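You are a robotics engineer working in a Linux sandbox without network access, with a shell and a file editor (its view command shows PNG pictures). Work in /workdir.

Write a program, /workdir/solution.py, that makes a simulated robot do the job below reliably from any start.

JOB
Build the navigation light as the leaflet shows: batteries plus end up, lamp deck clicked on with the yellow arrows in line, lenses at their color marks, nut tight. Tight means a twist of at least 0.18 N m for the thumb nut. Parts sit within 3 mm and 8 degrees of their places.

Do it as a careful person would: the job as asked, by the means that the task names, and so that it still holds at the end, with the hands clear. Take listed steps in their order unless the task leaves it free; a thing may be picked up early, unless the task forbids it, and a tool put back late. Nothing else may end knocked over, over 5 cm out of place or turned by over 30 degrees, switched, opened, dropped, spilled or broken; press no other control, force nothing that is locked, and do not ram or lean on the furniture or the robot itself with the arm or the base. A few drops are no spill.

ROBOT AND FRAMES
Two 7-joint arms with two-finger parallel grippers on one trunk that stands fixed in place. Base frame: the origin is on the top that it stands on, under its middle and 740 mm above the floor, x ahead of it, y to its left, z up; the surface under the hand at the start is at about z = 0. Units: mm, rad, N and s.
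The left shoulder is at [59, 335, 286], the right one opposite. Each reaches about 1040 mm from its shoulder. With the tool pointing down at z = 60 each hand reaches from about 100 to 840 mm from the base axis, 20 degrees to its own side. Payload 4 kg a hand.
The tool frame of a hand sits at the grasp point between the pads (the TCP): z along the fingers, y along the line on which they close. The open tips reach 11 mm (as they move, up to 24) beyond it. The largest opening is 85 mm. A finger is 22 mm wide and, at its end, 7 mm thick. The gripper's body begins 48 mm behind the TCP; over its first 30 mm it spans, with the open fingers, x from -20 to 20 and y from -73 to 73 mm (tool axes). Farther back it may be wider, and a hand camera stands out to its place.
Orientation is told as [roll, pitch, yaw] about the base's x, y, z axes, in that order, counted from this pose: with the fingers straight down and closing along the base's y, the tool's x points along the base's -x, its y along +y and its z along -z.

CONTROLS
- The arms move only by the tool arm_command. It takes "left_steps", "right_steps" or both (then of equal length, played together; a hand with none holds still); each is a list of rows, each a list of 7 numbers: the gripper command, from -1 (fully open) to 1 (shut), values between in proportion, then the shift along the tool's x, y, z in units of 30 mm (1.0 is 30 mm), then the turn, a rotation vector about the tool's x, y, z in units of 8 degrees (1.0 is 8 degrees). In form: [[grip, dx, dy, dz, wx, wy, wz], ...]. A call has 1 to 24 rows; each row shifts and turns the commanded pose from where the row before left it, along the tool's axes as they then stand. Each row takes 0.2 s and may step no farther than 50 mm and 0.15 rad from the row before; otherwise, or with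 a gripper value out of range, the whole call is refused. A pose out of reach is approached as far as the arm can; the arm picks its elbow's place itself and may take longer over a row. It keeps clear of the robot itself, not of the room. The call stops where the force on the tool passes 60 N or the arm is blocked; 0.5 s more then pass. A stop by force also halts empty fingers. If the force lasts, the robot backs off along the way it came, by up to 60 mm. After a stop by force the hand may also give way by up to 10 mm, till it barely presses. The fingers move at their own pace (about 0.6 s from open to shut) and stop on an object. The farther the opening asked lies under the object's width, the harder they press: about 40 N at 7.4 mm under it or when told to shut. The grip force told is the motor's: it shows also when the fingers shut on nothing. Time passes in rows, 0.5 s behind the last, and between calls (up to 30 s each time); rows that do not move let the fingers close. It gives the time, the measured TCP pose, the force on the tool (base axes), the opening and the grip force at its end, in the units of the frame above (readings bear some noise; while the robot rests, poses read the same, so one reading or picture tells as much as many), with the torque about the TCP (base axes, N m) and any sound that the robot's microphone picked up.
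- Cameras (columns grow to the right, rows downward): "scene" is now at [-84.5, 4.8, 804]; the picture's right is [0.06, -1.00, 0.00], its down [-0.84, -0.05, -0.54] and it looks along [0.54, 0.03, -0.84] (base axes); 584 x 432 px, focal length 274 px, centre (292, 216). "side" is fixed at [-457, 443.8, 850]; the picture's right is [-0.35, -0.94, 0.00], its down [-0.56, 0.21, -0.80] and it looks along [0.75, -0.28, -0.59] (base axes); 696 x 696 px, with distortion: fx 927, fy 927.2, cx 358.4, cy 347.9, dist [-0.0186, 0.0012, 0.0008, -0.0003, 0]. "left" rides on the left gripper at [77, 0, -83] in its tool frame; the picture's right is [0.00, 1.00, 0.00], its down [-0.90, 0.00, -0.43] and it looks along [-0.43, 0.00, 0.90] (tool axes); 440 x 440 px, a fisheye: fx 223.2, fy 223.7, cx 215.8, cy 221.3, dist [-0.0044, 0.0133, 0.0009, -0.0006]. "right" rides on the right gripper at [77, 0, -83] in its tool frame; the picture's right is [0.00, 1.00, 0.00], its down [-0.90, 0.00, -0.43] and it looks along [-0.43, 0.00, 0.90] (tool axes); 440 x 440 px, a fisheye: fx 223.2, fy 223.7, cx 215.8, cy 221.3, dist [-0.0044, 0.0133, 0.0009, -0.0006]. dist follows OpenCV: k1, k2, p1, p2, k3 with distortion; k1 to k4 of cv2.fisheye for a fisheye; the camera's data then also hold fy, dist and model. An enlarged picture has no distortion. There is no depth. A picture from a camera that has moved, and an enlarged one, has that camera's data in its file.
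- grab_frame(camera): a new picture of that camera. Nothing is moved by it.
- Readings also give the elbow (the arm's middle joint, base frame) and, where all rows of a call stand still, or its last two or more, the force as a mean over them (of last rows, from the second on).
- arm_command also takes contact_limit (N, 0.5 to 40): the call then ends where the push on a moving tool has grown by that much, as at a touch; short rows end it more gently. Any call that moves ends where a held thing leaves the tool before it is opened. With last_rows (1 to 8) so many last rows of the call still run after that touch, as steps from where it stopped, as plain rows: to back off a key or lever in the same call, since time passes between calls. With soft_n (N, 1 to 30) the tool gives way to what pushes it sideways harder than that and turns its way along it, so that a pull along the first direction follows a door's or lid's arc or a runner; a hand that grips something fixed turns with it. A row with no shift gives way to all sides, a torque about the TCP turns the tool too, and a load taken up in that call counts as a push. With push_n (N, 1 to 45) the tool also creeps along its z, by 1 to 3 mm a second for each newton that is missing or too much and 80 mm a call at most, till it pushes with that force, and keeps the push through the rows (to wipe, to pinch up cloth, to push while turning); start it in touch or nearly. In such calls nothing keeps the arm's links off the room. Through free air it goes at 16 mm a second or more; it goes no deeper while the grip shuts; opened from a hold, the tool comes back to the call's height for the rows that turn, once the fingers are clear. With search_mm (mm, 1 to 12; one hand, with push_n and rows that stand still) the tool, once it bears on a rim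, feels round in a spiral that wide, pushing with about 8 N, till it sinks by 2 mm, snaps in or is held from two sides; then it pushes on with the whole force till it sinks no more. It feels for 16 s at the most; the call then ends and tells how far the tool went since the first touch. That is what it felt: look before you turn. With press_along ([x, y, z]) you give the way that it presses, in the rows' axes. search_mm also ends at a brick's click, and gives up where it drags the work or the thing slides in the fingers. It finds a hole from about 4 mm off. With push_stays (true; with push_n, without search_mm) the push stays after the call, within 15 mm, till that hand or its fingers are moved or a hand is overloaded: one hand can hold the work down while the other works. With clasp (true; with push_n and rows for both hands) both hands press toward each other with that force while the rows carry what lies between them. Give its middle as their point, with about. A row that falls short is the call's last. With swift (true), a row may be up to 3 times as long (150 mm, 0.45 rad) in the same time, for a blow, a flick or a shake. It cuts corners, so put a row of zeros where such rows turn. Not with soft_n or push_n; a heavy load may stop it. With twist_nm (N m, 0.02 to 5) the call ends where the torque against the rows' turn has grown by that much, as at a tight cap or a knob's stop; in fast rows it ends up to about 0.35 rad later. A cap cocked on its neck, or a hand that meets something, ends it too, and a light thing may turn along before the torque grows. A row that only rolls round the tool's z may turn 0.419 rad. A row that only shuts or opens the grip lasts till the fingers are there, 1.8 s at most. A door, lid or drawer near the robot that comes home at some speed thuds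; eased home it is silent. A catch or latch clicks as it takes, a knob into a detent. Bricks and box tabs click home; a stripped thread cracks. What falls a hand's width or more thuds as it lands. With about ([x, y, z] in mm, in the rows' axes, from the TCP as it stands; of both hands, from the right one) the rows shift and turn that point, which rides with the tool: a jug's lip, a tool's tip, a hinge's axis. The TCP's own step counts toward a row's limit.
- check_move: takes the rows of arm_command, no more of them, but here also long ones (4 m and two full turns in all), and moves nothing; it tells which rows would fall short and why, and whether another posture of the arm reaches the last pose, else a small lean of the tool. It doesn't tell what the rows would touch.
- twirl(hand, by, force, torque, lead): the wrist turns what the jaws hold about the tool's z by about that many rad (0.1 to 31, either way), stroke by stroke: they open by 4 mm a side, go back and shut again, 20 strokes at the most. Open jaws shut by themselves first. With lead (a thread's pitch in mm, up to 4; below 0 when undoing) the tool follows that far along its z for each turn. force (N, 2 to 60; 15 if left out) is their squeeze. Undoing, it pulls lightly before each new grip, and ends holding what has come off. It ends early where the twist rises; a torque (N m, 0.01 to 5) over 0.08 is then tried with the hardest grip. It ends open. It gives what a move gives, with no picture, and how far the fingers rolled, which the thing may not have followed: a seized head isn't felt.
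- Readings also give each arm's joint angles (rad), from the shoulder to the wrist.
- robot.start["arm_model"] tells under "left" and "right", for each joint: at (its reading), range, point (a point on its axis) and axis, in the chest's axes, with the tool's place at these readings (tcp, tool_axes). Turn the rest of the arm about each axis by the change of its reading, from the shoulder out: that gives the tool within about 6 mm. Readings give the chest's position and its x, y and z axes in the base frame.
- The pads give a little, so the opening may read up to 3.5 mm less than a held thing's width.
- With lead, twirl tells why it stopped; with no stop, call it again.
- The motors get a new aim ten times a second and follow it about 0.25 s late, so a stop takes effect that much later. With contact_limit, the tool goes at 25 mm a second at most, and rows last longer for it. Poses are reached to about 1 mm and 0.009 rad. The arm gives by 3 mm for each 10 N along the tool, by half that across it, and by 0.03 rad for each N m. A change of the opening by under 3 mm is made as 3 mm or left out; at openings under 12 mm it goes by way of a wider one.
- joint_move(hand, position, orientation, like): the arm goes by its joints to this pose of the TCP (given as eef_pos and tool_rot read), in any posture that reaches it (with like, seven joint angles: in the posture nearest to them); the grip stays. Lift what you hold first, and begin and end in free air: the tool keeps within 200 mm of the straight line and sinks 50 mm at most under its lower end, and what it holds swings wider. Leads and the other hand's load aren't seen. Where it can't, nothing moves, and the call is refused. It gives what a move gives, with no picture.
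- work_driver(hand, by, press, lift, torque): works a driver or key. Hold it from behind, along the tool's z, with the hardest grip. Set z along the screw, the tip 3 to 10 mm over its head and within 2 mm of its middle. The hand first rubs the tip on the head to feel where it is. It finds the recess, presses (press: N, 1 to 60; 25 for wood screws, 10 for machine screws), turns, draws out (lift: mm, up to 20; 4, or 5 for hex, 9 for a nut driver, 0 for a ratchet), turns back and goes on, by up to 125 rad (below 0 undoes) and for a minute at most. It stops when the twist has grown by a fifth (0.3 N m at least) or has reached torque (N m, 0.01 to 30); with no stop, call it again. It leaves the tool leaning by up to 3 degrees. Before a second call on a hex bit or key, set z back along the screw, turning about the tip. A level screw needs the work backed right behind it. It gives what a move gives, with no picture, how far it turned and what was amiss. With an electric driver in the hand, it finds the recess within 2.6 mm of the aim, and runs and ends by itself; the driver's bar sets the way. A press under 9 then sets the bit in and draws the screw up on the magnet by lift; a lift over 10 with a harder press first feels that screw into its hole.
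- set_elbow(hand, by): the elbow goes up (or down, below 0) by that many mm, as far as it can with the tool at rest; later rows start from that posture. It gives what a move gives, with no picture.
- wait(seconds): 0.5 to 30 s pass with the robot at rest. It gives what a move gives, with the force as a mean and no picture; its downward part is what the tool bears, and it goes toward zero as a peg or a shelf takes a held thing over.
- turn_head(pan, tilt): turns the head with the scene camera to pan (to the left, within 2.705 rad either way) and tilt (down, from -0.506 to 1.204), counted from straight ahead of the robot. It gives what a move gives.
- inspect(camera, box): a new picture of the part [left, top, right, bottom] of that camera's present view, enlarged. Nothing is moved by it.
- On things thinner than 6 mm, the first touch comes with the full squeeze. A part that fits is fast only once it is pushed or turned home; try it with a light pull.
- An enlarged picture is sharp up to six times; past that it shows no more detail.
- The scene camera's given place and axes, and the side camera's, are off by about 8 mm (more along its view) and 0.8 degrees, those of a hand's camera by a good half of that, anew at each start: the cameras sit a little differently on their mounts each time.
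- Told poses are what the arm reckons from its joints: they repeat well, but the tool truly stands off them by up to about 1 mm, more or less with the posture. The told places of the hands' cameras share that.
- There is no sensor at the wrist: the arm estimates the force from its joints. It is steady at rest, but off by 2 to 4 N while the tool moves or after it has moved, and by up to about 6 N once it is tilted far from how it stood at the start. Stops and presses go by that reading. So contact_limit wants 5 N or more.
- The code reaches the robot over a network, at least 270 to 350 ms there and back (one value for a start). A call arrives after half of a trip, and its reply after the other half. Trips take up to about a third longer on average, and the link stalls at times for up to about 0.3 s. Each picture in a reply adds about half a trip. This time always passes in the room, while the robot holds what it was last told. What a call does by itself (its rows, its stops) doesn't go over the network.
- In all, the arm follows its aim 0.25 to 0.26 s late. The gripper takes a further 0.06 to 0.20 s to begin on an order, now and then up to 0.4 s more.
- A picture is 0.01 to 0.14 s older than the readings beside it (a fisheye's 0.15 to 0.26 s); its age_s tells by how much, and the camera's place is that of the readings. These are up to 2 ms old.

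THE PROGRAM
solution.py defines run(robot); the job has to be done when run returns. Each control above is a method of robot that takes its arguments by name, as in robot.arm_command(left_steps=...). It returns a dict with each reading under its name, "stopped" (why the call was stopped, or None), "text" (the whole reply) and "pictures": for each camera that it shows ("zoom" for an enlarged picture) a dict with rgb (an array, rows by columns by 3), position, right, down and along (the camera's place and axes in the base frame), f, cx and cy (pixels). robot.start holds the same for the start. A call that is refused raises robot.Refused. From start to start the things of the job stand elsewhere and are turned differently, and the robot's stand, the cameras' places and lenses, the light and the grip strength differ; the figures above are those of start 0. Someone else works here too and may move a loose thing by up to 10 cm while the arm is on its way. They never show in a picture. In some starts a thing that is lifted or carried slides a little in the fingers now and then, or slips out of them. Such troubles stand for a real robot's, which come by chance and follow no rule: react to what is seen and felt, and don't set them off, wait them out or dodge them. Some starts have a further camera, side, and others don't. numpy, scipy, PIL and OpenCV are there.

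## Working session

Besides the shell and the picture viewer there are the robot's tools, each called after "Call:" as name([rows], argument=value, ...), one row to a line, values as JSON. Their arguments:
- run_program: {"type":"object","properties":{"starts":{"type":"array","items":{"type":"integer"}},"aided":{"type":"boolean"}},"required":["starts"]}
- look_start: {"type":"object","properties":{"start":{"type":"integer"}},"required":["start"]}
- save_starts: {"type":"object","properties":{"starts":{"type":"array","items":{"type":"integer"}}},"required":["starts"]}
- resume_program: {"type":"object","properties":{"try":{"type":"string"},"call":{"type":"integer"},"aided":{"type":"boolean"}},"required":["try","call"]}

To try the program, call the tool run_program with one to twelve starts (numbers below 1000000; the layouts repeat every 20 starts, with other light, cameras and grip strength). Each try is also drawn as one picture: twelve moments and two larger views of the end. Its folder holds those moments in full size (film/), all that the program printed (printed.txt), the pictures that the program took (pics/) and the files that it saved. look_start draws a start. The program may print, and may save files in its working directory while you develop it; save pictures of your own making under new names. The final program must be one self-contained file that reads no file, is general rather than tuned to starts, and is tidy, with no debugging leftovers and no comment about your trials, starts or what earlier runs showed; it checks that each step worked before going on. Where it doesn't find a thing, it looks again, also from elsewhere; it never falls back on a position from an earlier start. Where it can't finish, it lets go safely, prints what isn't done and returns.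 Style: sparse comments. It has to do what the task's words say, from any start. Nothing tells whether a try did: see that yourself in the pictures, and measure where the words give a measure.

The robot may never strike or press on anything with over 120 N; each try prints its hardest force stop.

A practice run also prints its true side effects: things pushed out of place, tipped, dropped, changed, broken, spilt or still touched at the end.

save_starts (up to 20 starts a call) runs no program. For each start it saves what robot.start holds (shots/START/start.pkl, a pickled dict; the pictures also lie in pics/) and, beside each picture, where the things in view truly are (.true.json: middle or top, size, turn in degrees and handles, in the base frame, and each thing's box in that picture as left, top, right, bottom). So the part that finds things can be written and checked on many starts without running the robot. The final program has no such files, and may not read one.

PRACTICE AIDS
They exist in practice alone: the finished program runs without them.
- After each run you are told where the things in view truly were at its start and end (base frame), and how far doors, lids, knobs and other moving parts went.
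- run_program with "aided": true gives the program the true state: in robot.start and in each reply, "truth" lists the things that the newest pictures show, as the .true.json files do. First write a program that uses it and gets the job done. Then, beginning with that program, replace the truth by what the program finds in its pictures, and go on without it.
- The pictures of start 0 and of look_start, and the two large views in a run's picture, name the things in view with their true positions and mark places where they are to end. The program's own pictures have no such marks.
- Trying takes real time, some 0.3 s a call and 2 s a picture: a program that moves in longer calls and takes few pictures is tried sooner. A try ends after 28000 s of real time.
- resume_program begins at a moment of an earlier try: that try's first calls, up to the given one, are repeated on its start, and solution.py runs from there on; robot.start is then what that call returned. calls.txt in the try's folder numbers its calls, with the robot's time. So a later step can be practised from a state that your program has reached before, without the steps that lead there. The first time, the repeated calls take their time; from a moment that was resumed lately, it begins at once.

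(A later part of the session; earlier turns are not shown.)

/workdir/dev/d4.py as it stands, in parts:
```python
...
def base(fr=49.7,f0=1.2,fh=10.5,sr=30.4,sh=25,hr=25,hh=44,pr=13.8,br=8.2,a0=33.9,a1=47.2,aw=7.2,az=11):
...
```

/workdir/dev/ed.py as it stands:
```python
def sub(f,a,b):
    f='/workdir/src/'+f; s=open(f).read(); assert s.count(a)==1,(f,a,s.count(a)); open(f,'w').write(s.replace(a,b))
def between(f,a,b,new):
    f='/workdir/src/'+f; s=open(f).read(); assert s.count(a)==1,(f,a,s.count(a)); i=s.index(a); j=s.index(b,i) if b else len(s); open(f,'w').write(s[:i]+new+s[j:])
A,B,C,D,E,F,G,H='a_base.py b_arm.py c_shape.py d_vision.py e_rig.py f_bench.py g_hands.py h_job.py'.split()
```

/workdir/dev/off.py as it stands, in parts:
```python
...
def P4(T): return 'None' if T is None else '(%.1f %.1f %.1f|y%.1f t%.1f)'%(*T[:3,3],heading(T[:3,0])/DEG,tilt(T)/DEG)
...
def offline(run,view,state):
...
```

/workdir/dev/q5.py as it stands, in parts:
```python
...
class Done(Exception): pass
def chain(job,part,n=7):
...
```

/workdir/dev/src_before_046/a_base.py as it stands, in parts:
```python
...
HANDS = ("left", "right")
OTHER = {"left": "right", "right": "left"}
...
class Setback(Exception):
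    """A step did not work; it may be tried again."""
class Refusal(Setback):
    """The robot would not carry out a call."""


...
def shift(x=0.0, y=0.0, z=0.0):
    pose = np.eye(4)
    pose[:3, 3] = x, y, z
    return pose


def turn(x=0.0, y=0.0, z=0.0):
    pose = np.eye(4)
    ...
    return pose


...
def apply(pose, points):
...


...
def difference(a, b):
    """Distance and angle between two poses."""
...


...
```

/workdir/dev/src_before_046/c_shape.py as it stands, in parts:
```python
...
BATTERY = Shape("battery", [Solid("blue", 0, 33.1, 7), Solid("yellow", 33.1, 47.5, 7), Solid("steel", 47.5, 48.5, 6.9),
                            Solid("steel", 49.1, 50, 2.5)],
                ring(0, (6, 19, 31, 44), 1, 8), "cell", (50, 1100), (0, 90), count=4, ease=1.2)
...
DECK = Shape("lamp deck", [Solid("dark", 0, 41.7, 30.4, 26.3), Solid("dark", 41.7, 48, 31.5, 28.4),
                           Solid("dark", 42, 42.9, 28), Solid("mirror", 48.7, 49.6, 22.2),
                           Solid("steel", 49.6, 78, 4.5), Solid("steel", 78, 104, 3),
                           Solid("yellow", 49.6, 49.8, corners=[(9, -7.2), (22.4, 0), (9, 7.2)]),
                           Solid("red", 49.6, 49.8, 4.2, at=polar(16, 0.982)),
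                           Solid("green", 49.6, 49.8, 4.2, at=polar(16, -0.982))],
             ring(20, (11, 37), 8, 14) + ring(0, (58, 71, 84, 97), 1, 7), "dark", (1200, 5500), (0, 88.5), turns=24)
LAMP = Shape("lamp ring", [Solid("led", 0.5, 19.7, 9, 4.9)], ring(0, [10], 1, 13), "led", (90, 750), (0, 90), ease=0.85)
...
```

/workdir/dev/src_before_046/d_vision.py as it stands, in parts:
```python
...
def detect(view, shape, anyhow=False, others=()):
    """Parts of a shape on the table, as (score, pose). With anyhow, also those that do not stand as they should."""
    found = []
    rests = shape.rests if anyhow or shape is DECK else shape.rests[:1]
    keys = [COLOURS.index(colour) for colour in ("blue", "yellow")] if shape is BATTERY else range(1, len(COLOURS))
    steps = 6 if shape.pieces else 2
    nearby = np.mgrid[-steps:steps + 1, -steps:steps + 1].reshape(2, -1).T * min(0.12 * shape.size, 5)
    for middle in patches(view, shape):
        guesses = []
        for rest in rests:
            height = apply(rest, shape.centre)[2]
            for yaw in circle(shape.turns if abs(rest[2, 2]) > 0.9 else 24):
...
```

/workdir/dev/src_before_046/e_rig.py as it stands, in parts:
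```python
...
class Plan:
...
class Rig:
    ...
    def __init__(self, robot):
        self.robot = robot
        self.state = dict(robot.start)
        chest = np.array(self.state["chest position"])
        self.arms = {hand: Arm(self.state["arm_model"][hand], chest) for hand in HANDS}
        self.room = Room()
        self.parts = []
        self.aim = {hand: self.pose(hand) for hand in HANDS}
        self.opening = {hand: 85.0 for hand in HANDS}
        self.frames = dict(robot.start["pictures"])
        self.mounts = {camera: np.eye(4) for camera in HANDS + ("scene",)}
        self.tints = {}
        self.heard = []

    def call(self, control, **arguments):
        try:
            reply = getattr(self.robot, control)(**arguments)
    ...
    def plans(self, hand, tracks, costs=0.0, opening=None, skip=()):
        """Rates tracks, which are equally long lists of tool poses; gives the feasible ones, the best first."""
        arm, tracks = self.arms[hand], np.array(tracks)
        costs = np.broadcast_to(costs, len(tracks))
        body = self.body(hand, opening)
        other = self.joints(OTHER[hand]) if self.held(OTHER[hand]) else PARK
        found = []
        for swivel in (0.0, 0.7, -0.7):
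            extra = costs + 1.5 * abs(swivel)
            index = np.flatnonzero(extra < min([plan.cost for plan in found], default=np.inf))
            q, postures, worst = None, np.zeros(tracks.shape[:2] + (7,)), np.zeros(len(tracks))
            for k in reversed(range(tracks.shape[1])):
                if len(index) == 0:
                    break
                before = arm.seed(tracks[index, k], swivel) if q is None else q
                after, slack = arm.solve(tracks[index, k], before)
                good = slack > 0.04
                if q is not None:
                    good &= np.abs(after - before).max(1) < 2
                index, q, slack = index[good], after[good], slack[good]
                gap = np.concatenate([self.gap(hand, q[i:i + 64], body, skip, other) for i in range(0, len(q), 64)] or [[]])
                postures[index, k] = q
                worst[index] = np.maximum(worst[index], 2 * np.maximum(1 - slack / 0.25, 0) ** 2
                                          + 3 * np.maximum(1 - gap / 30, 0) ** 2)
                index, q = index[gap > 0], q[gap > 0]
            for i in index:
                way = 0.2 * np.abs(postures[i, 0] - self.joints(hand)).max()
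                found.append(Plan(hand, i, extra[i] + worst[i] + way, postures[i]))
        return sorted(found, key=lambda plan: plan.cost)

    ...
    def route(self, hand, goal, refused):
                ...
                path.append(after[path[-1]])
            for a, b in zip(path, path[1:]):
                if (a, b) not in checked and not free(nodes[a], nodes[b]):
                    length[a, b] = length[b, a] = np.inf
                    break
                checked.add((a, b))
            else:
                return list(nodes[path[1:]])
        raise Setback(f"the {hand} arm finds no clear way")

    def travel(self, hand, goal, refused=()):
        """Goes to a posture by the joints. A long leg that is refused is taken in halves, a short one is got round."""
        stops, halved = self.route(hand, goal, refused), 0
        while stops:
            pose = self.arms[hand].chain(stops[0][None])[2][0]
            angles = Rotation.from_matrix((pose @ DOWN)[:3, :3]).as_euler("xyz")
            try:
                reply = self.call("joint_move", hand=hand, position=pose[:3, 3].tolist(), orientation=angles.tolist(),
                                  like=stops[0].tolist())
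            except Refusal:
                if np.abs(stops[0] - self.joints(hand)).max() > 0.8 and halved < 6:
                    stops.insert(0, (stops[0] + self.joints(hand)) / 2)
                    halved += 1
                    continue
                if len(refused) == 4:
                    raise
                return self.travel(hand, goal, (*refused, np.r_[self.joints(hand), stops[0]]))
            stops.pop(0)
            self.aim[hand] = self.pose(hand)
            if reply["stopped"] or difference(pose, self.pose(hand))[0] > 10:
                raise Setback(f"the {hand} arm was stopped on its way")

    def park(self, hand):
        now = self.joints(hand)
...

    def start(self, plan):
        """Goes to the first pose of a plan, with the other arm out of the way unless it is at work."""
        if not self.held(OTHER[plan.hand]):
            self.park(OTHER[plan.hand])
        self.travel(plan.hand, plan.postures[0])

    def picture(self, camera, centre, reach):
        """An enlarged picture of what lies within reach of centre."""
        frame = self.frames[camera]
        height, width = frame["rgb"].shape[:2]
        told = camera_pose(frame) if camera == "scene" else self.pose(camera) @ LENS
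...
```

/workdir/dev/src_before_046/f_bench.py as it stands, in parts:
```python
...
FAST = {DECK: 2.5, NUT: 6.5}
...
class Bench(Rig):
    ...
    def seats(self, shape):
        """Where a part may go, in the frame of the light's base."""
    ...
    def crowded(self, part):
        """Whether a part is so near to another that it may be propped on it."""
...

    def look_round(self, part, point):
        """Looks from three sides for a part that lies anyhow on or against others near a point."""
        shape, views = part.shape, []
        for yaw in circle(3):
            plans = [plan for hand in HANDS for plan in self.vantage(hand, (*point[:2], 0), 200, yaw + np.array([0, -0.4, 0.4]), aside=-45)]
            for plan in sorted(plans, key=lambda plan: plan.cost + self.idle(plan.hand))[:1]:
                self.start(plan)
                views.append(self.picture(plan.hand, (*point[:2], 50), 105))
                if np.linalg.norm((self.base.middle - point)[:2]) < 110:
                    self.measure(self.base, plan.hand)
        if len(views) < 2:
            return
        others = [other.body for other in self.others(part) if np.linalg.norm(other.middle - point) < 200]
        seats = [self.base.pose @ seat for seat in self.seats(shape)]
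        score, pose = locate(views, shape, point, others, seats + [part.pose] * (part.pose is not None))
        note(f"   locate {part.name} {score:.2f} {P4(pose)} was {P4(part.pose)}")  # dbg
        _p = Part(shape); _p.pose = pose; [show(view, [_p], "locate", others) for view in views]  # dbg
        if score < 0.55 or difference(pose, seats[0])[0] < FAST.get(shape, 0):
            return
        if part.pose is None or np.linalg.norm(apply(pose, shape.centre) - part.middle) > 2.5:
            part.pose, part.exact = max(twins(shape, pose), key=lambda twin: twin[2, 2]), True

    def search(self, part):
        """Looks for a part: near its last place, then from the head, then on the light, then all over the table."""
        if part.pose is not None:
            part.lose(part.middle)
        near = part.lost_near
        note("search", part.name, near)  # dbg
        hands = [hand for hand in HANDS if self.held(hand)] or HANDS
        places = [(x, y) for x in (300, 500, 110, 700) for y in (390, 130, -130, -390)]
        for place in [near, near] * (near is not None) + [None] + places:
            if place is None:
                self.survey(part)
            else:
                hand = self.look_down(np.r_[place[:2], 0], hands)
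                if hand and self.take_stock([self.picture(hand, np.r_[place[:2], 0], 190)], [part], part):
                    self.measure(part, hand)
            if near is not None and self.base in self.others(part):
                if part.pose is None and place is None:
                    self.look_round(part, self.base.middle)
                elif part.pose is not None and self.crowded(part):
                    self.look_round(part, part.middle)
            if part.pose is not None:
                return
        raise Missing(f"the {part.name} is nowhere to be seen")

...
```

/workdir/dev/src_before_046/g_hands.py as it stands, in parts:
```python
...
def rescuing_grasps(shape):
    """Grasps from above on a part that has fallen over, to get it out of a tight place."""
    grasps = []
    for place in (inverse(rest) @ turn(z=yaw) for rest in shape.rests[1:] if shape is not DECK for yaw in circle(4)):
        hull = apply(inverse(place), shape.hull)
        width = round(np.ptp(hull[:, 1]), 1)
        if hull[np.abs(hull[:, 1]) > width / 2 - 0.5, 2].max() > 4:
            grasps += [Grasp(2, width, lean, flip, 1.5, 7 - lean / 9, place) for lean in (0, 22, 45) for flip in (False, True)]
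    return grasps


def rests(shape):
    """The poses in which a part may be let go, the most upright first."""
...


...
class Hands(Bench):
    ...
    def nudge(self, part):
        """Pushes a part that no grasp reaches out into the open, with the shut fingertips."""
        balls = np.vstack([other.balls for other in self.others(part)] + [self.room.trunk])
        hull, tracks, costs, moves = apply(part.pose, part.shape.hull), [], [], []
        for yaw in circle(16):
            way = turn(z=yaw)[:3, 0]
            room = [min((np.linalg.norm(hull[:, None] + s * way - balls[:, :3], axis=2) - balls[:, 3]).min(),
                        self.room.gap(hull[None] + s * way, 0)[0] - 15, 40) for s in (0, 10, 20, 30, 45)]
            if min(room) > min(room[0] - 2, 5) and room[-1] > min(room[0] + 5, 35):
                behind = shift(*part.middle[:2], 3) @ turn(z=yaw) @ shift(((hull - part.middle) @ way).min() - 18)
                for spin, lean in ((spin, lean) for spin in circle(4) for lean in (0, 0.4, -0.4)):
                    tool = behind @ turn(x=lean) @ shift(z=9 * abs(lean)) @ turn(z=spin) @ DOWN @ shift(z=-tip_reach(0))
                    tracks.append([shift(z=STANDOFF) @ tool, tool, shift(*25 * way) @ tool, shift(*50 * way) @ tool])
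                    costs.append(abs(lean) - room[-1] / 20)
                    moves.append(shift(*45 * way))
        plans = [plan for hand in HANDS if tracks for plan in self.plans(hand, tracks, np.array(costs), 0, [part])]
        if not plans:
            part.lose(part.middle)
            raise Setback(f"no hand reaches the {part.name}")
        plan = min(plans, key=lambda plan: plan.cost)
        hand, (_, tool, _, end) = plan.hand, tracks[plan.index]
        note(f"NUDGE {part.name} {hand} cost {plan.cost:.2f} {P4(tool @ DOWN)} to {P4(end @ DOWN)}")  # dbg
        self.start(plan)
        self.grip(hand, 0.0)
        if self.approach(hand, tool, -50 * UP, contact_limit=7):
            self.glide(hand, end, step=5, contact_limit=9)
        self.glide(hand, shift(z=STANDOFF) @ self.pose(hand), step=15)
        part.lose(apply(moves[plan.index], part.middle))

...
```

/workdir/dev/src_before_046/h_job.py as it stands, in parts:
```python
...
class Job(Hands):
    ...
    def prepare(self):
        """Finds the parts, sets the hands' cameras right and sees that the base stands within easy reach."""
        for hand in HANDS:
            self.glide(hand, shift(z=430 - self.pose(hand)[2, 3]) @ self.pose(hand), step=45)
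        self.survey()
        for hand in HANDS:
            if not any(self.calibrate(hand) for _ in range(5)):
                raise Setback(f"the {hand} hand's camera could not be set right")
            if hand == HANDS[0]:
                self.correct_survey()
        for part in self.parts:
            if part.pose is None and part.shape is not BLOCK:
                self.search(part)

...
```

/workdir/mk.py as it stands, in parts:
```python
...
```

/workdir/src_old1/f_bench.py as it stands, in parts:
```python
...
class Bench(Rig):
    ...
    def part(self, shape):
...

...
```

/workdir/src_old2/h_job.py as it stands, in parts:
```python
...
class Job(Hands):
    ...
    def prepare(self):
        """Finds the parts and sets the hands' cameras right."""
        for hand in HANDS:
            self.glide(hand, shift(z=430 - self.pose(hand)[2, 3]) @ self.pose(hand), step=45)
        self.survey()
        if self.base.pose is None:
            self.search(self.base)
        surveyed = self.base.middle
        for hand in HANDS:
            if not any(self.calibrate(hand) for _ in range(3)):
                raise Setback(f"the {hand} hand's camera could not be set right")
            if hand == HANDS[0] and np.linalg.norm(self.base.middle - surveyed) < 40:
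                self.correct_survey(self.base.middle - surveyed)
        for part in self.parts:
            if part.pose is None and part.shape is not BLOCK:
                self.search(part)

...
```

```bash
cd /workdir/dev; python - <<'X'
from ed import *
sub(C,'(1200, 5500), (0, 88.5), turns=24)','(1200, 5500), (0, 88.5, 117), turns=24)')
sub(D,'rests = shape.rests if anyhow or shape is DECK else shape.rests[:1]','rests = shape.rests if anyhow else shape.rests[:2 if shape is DECK else 1]')
sub(A,'"""The robot would not carry out a call."""','"""The robot would not, or could not, carry out a move."""')
sub(E,'raise Setback(f"the {hand} arm finds no clear way")','raise Refusal(f"the {hand} arm finds no clear way")')
sub(E,'raise Setback(f"the {hand} arm was stopped on its way")','raise Refusal(f"the {hand} arm was stopped on its way")')
sub(E,'''        self.heard = []

''','''        self.heard = []
        self.unreached = {hand: [] for hand in HANDS}

''')
sub(E,'''                found.append(Plan(hand, i, extra[i] + worst[i] + way, postures[i]))
''','''                failures = sum(np.abs(postures[i, 0] - posture).max() < 0.25 for posture in self.unreached[hand])
                found.append(Plan(hand, i, extra[i] + worst[i] + way + 6 * failures, postures[i]))
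''')
sub(E,'''            self.park(OTHER[plan.hand])
        self.travel(plan.hand, plan.postures[0])
''','''            self.park(OTHER[plan.hand])
        try:
            self.travel(plan.hand, plan.postures[0])
        except Refusal:
            self.unreached[plan.hand].append(plan.postures[0])
            raise
''')
sub(F,'''        if score < 0.55 or difference(pose, seats[0])[0] < FAST.get(shape, 0):
''','''        if score < 0.55 or apply(pose, shape.hull)[:, 2].min() < -3 or difference(pose, seats[0])[0] < FAST.get(shape, 0):
''')
sub(F,'''                    self.look_round(part, self.base.middle)
                elif part.pose is not None and self.crowded(part):
                    self.look_round(part, part.middle)
''','''                    self.look_round(part, self.base.middle)
                    if part.pose is None and np.linalg.norm((near - self.base.middle)[:2]) > 60:
                        self.look_round(part, near)
                elif part.pose is not None and (self.crowded(part) or not (part.exact or place is None)):
                    self.look_round(part, part.middle)
''')
sub(G,'''        if hull[np.abs(hull[:, 1]) > width / 2 - 0.5, 2].max() > 4:
''','''        if hull[np.abs(hull[:, 1]) > width / 2 - 0.5, 2].max() > 4 and (shape is not BATTERY or width < 20):
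''')
sub(G,'for lean in (0, 0.4, -0.4)):','for lean in (0, 0.4, -0.4, 0.8, -0.8)):')
sub(H,'"""Finds the parts, sets the hands\' cameras right and sees that the base stands within easy reach."""','"""Finds the parts and sets the hands\' cameras right."""')
X
cat q5.py | head -60; grep -n "lamp deck" ../runs/045_start125/log.txt | head -20;  grep -n "lamp deck" ../runs/045_start127/log.txt | head -20
```

```text
from off import *
import os,re
rng=np.random.default_rng(int(sys.argv[1]))
class Done(Exception): pass
def chain(job,part,n=7):
    out=[]
    for k in range(n):
        t=time.time(); m=job.choose(part)
        if m is None:
            pose=part.pose; mid=part.middle
            job.start=lambda plan:out.append(f'nudge c{plan.cost:.1f}'); job.grip=job.approach=job.glide=lambda *a,**k:True
            try: job.nudge(part)
            except Setback: out.append('NONE'); break
            part.pose=shift(*part.lost_near-mid)@pose
            continue
        out.append(f'{m.hand[0]}{P4(m.goal)}c{m.cost:.1f}'+(f' {time.time()-t:.0f}s' if time.time()-t>5 else ''))
        if m.building: out[-1]='OK'; break
        goal=m.goal
        if not any(abs(tilt(goal) - tilt(rest)) < 0.1 for rest in part.shape.rests):
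            foot = min(apply(goal, part.shape.hull), key=lambda point: point[2])
            goal = shift(*foot[:2]) @ turn(z=heading(goal[:2, 2])) @ shift(-31)
        part.pose=shift(*rng.normal(0,2,2))@goal
    return out
runs=sorted(os.path.basename(r) for r in glob.glob('/workdir/runs/04[23]_*') if '102' not in r and '114' not in r)
t0=time.time()
while time.time()-t0<400:
    run=rng.choice(runs); states=sorted(int(f[-7:-4]) for f in glob.glob(f'/workdir/runs/{run}/state_*.pkl'))[:12]
    k=rng.integers(len(states)); views=sorted(int(os.path.basename(f)[1:4]) for f in glob.glob(f'/workdir/runs/{run}/v*.pkl'))
    job=offline(run,min(v for v in views if v>states[k]),states[k]); shape=ORDER[k]
    part=min((p for p in job.parts if p.shape is shape),key=lambda p:np.linalg.norm(p.middle-job.base.middle))
    start=part.middle
    bodies=[o.body for o in job.others(part)]; eye=np.array([300,0,1e5])
    def overlap(pose):
        hull=apply(pose,shape.hull); d=cast(bodies,eye,unit(hull-eye))[0]
        return (d<np.linalg.norm(hull-eye,axis=1)).any()
    while True:
        at=start+(job.base.middle-start)*rng.uniform(0,1)+rng.normal(0,40,3)
        pose=shift(*at[:2])@turn(z=rng.uniform(0,7))@shape.rests[rng.integers(len(shape.rests))]
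        if overlap(pose) or min(np.linalg.norm((o.middle-at)[:2])-.5*o.shape.size for o in job.others(part))<0: continue
        way=shift(*polar(1.5,rng.uniform(0,7)))
        for _ in range(40):
            if overlap(way@pose): break
            pose=way@pose
        else: continue
        hull=apply(pose,shape.hull)
        near=min(job.others(part),key=lambda o:(np.linalg.norm(hull[:,None]-o.balls[:,:3],axis=2)-o.balls[:,3]).min())
        if job.room.gap(hull[None],0)[0]>5 and np.hypot(*at[:2])>110: break
    gap=0; print(near.name,end=' | ')
    part.pose=pose
    print(run[9:],k,shape.name,P4(pose),f'gap{gap:.0f}',*chain(job,part),flush=True)
19:   seen lamp deck 0.59 (157.5 -253.2 30.4|y66.8 t88.5) was None
130:   seen lamp deck 0.59 (163.9 -250.5 30.4|y66.8 t88.5) was (163.9 -250.5 30.4|y66.8 t88.5)
441:pick lamp deck left False cost 3.11 tool (176.9 -225.6 37.1|y80.6 t39.2) goal (406.1 164.6 10.4|y60.0 t20.0)
445:   measure lamp deck 0.66 (161.7 -252.7 30.4|y65.8 t88.5) was (163.9 -250.5 30.4|y66.8 t88.5) 
452:   grip lamp deck q0.60 [0.2 -0.4 0.1|0.0 -0.0 -0.0] 
453:   grip lamp deck q0.81 [-0.0 -0.4 1.5|-0.0 1.0 -0.1] 
458:pick lamp deck left True cost 0.70 tool (405.8 161.9 74.8|y-120.0 t0.0) goal (212.3 -98.2 32.0|y-177.7 t0.0)
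462:   measure lamp deck 0.84 (403.5 154.0 -0.0|y-36.5 t0.0) was (405.8 161.9 0.0|y60.0 t0.0) 
463:pick lamp deck left True cost 0.80 tool (403.5 154.0 74.8|y-136.5 t0.0) goal (212.3 -98.2 32.0|y-177.7 t0.0)
465:   measure lamp deck 0.84 (403.6 154.0 -0.0|y-36.6 t0.0) was (403.5 154.0 -0.0|y-36.5 t0.0) 
474:DROP lamp deck [326.21  78.33 142.2 ] 210.08693010040778
475:SETBACK the lamp deck slipped (test)
476:search lamp deck [326.21  78.33 142.2 ]
493:   locate lamp deck 0.12 (203.0 -98.4 32.8|y174.2 t7.8) was None
524:SETBACK the lamp deck is nowhere to be seen
525:search lamp deck [326.21  78.33 142.2 ]
537:   seen lamp deck 0.49 (359.1 75.4 30.4|y-0.6 t88.5) was None
538:pick lamp deck right False cost 7.04 tool (379.3 79.8 43.5|y-0.6 t20.1) goal (370.0 154.0 30.4|y30.0 t88.5)
542:   measure lamp deck 0.26 (347.1 67.2 30.4|y6.1 t88.5) was (359.1 75.4 30.4|y-0.6 t88.5) 
543:search lamp deck [411.12  74.9   31.75]
19:   seen lamp deck 0.69 (182.9 -39.9 30.4|y-143.1 t88.5) was None
242:pick lamp deck left False cost 5.63 tool (167.8 -53.9 37.4|y36.9 t34.5) goal (220.0 195.0 0.0|y0.0 t0.0)
247:   measure lamp deck 0.65 (190.1 -34.9 30.4|y-142.5 t88.5) was (190.2 -37.1 30.4|y-143.1 t88.5) 
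254:   grip lamp deck q0.44 [-0.1 0.1 -0.4|0.0 0.5 0.1] 
255:   grip lamp deck q0.59 [1.1 -0.0 -1.7|-0.0 0.3 0.3] 
260:pick lamp deck right True cost 1.62 tool (220.0 195.0 74.8|y-140.0 t0.0) goal (316.9 42.5 32.0|y176.7 t0.0)
264:   measure lamp deck 0.84 (219.6 196.1 -0.0|y41.1 t0.0) was (220.0 195.0 0.0|y-40.0 t0.0) 
265:pick lamp deck right True cost 0.57 tool (219.6 196.1 74.8|y-138.9 t0.0) goal (316.9 42.5 32.0|y176.7 t0.0)
267:   measure lamp deck 0.83 (219.3 196.0 -0.0|y41.2 t0.0) was (219.6 196.1 -0.0|y41.1 t0.0) 
276:DROP lamp deck [320.01 105.05 141.3 ] 62.593034853540544
277:SETBACK the lamp deck slipped (test)
278:search lamp deck [320.01 105.05 141.3 ]
287:   seen lamp deck 0.87 (127.5 250.4 30.4|y65.5 t88.5) was None
291:pick lamp deck right False cost 7.21 tool (140.0 266.9 43.5|y-114.5 t20.1) goal (265.0 169.0 30.4|y150.0 t88.5)
295:   measure lamp deck 0.56 (125.6 251.3 30.4|y66.2 t88.5) was (127.5 250.4 30.4|y65.5 t88.5) 
301:SETBACK the fingers missed the lamp deck
302:NUDGE lamp deck right cost -1.52 (157.3 221.0 28.4|y-90.0 t22.9) to (157.3 271.0 28.4|y-90.0 t22.9)
309:search lamp deck [146.55 343.86  31.75]
312:   seen lamp deck 0.72 (135.1 285.3 30.4|y77.0 t88.5) was None
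313:   measure lamp deck 0.83 (135.1 285.2 30.4|y77.4 t88.5) was (135.1 285.3 30.4|y77.0 t88.5) 
```

```bash
cd /workdir/dev; cat v.py; cat > q7.py <<'X'
from off import *
import os
exec(open('q5.py').read().split('runs=')[0].split('class Done(Exception): pass')[1])
rng=np.random.default_rng(0)
for run,view,state in (('045_start125',None,None),('045_start127',None,None)):
    states=sorted(int(f[-7:-4]) for f in glob.glob(f'/workdir/runs/{run}/state_*.pkl'))
    views=sorted(int(os.path.basename(f)[1:4]) for f in glob.glob(f'/workdir/runs/{run}/v*.pkl'))
    for k in range(6):
        job=offline(run,min(v for v in views if v>states[5]),states[5])
        part=next(p for p in job.parts if p.shape is DECK)
        at=[(350,70),(130,270),(450,-200),(300,-200),(500,100),(250,250)][k]
        part.pose=shift(*at)@turn(z=rng.uniform(0,7))@DECK.rests[2]
        if job.crowded(part): continue
        print(run,P4(part.pose),*chain(job,part),flush=True)
X
timeout 500 python q7.py
```

```text
import sys,json,glob,time; sys.path.insert(0,'/workdir'); import mont
for f in ('a_base','b_arm','c_shape','d_vision'): exec(compile(open(f'/workdir/src/{f}.py').read(),f'/workdir/src/{f}.py','exec'))
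np.set_printoptions(precision=2,suppress=True,linewidth=170)
def frame(fn):
    c=json.load(open(fn[:-3]+'json')); c['rgb']=cv2.imread(fn)[...,::-1].copy(); return c
def M(m): return shift(*m[:3])@turn(*-np.array(m[3:])/1000)
ML=M([-2.79,-2.8,-2.89,-1.49,6.0,-1.3]); MR=M([2.78,-4.68,-3.86,11.82,-2.03,1.88])
def draw(view,items,s=2,others=()):
    im=cv2.resize(view.rgb[...,::-1].copy(),None,fx=s,fy=s,interpolation=cv2.INTER_CUBIC)
    for solids,pose,txt in items:
        P,nr,off,st,idl=view.edges(solids,pose,others,.8)
        uv=view.project(P)
        for u,o,w in zip(uv,off,st/np.maximum(idl,1e-3)):
            cv2.circle(im,tuple(np.round(((u+.5)*s-.5)*8).astype(int)),10,(255,255,0) if w>.4 and abs(o)<1.5 else (255,0,255),-1,cv2.LINE_AA,3)
        if txt and len(uv): cv2.putText(im,txt,tuple((uv.min(0)*s).astype(int)),0,.6,(0,255,255),2)
    return im
import pickle
BY={s.name:s for s in SHAPES}
def load(fn):
    d=pickle.load(open(glob.glob('/workdir/runs/'+fn)[0],'rb')); fr=d['frame']; fr['rgb']=cv2.imdecode(fr['rgb'],1)
    bodies=[(TRUNK,np.eye(4))]+([(LEAFLET,d['leaflet']@turn(x=np.pi/2))] if d['leaflet'] is not None else [])+([(finger_solids(d['width']),d['tool'])] if d['tool'] is not None else [])
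    v=View(fr,d['mount'],d['tint'],bodies); v.d=d; v.poses={n:p for n,p,_,_ in d['parts']}; v.built=[(BY[n],x) for n,x in d['built']]; v.light=BASE.joined(v.built) if v.built else BASE
    return v
045_start125 (361.6 114.8 49.8|y75.5 t117.0) l(397.2 180.0 10.4|y0.0 t20.0)c5.0 OK
045_start125 (84.0 264.7 49.8|y-173.4 t117.0) l(406.1 164.6 10.4|y60.0 t20.0)c6.0 OK
045_start125 (470.8 -158.6 49.8|y63.3 t117.0) NONE
045_start125 (536.5 128.5 49.8|y38.0 t117.0) r(397.2 180.0 10.4|y0.0 t20.0)c6.6 OK
045_start125 (203.7 249.1 49.8|y-178.9 t117.0) l(397.2 180.0 10.4|y0.0 t20.0)c3.5 OKTraceback (most recent call last):
  File "/workdir/dev/q7.py", line 9, in <module>
    job=offline(run,min(v for v in views if v>states[5]),states[5])
  File "/workdir/dev/off.py", line 11, in offline
    st=pickle.load(open(f'/workdir/runs/{run}/state_{state:03d}.pkl','rb')); d=pickle.load(open(glob.glob(f'/workdir/runs/{run}/v{view:03d}_*.pkl')[0],'rb'))
                                                                                                ~~~~~~~~~~~~~~~~~~~~~~~~~~~~~~~~~~~~~~~~~~~~~~~~~~~^^^
IndexError: list index out of range
```

```bash
cd /workdir; ./mk.py final; wc -l solution.py; awk 'length>130' solution.py | wc -l; python -m pyflakes solution.py 2>&1 | head; grep -n "dbg\|note(\|show(\|CALLS\|open(" solution.py
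```

```text
2024 solution.py
17
python3.13: No module named pyflakes
```

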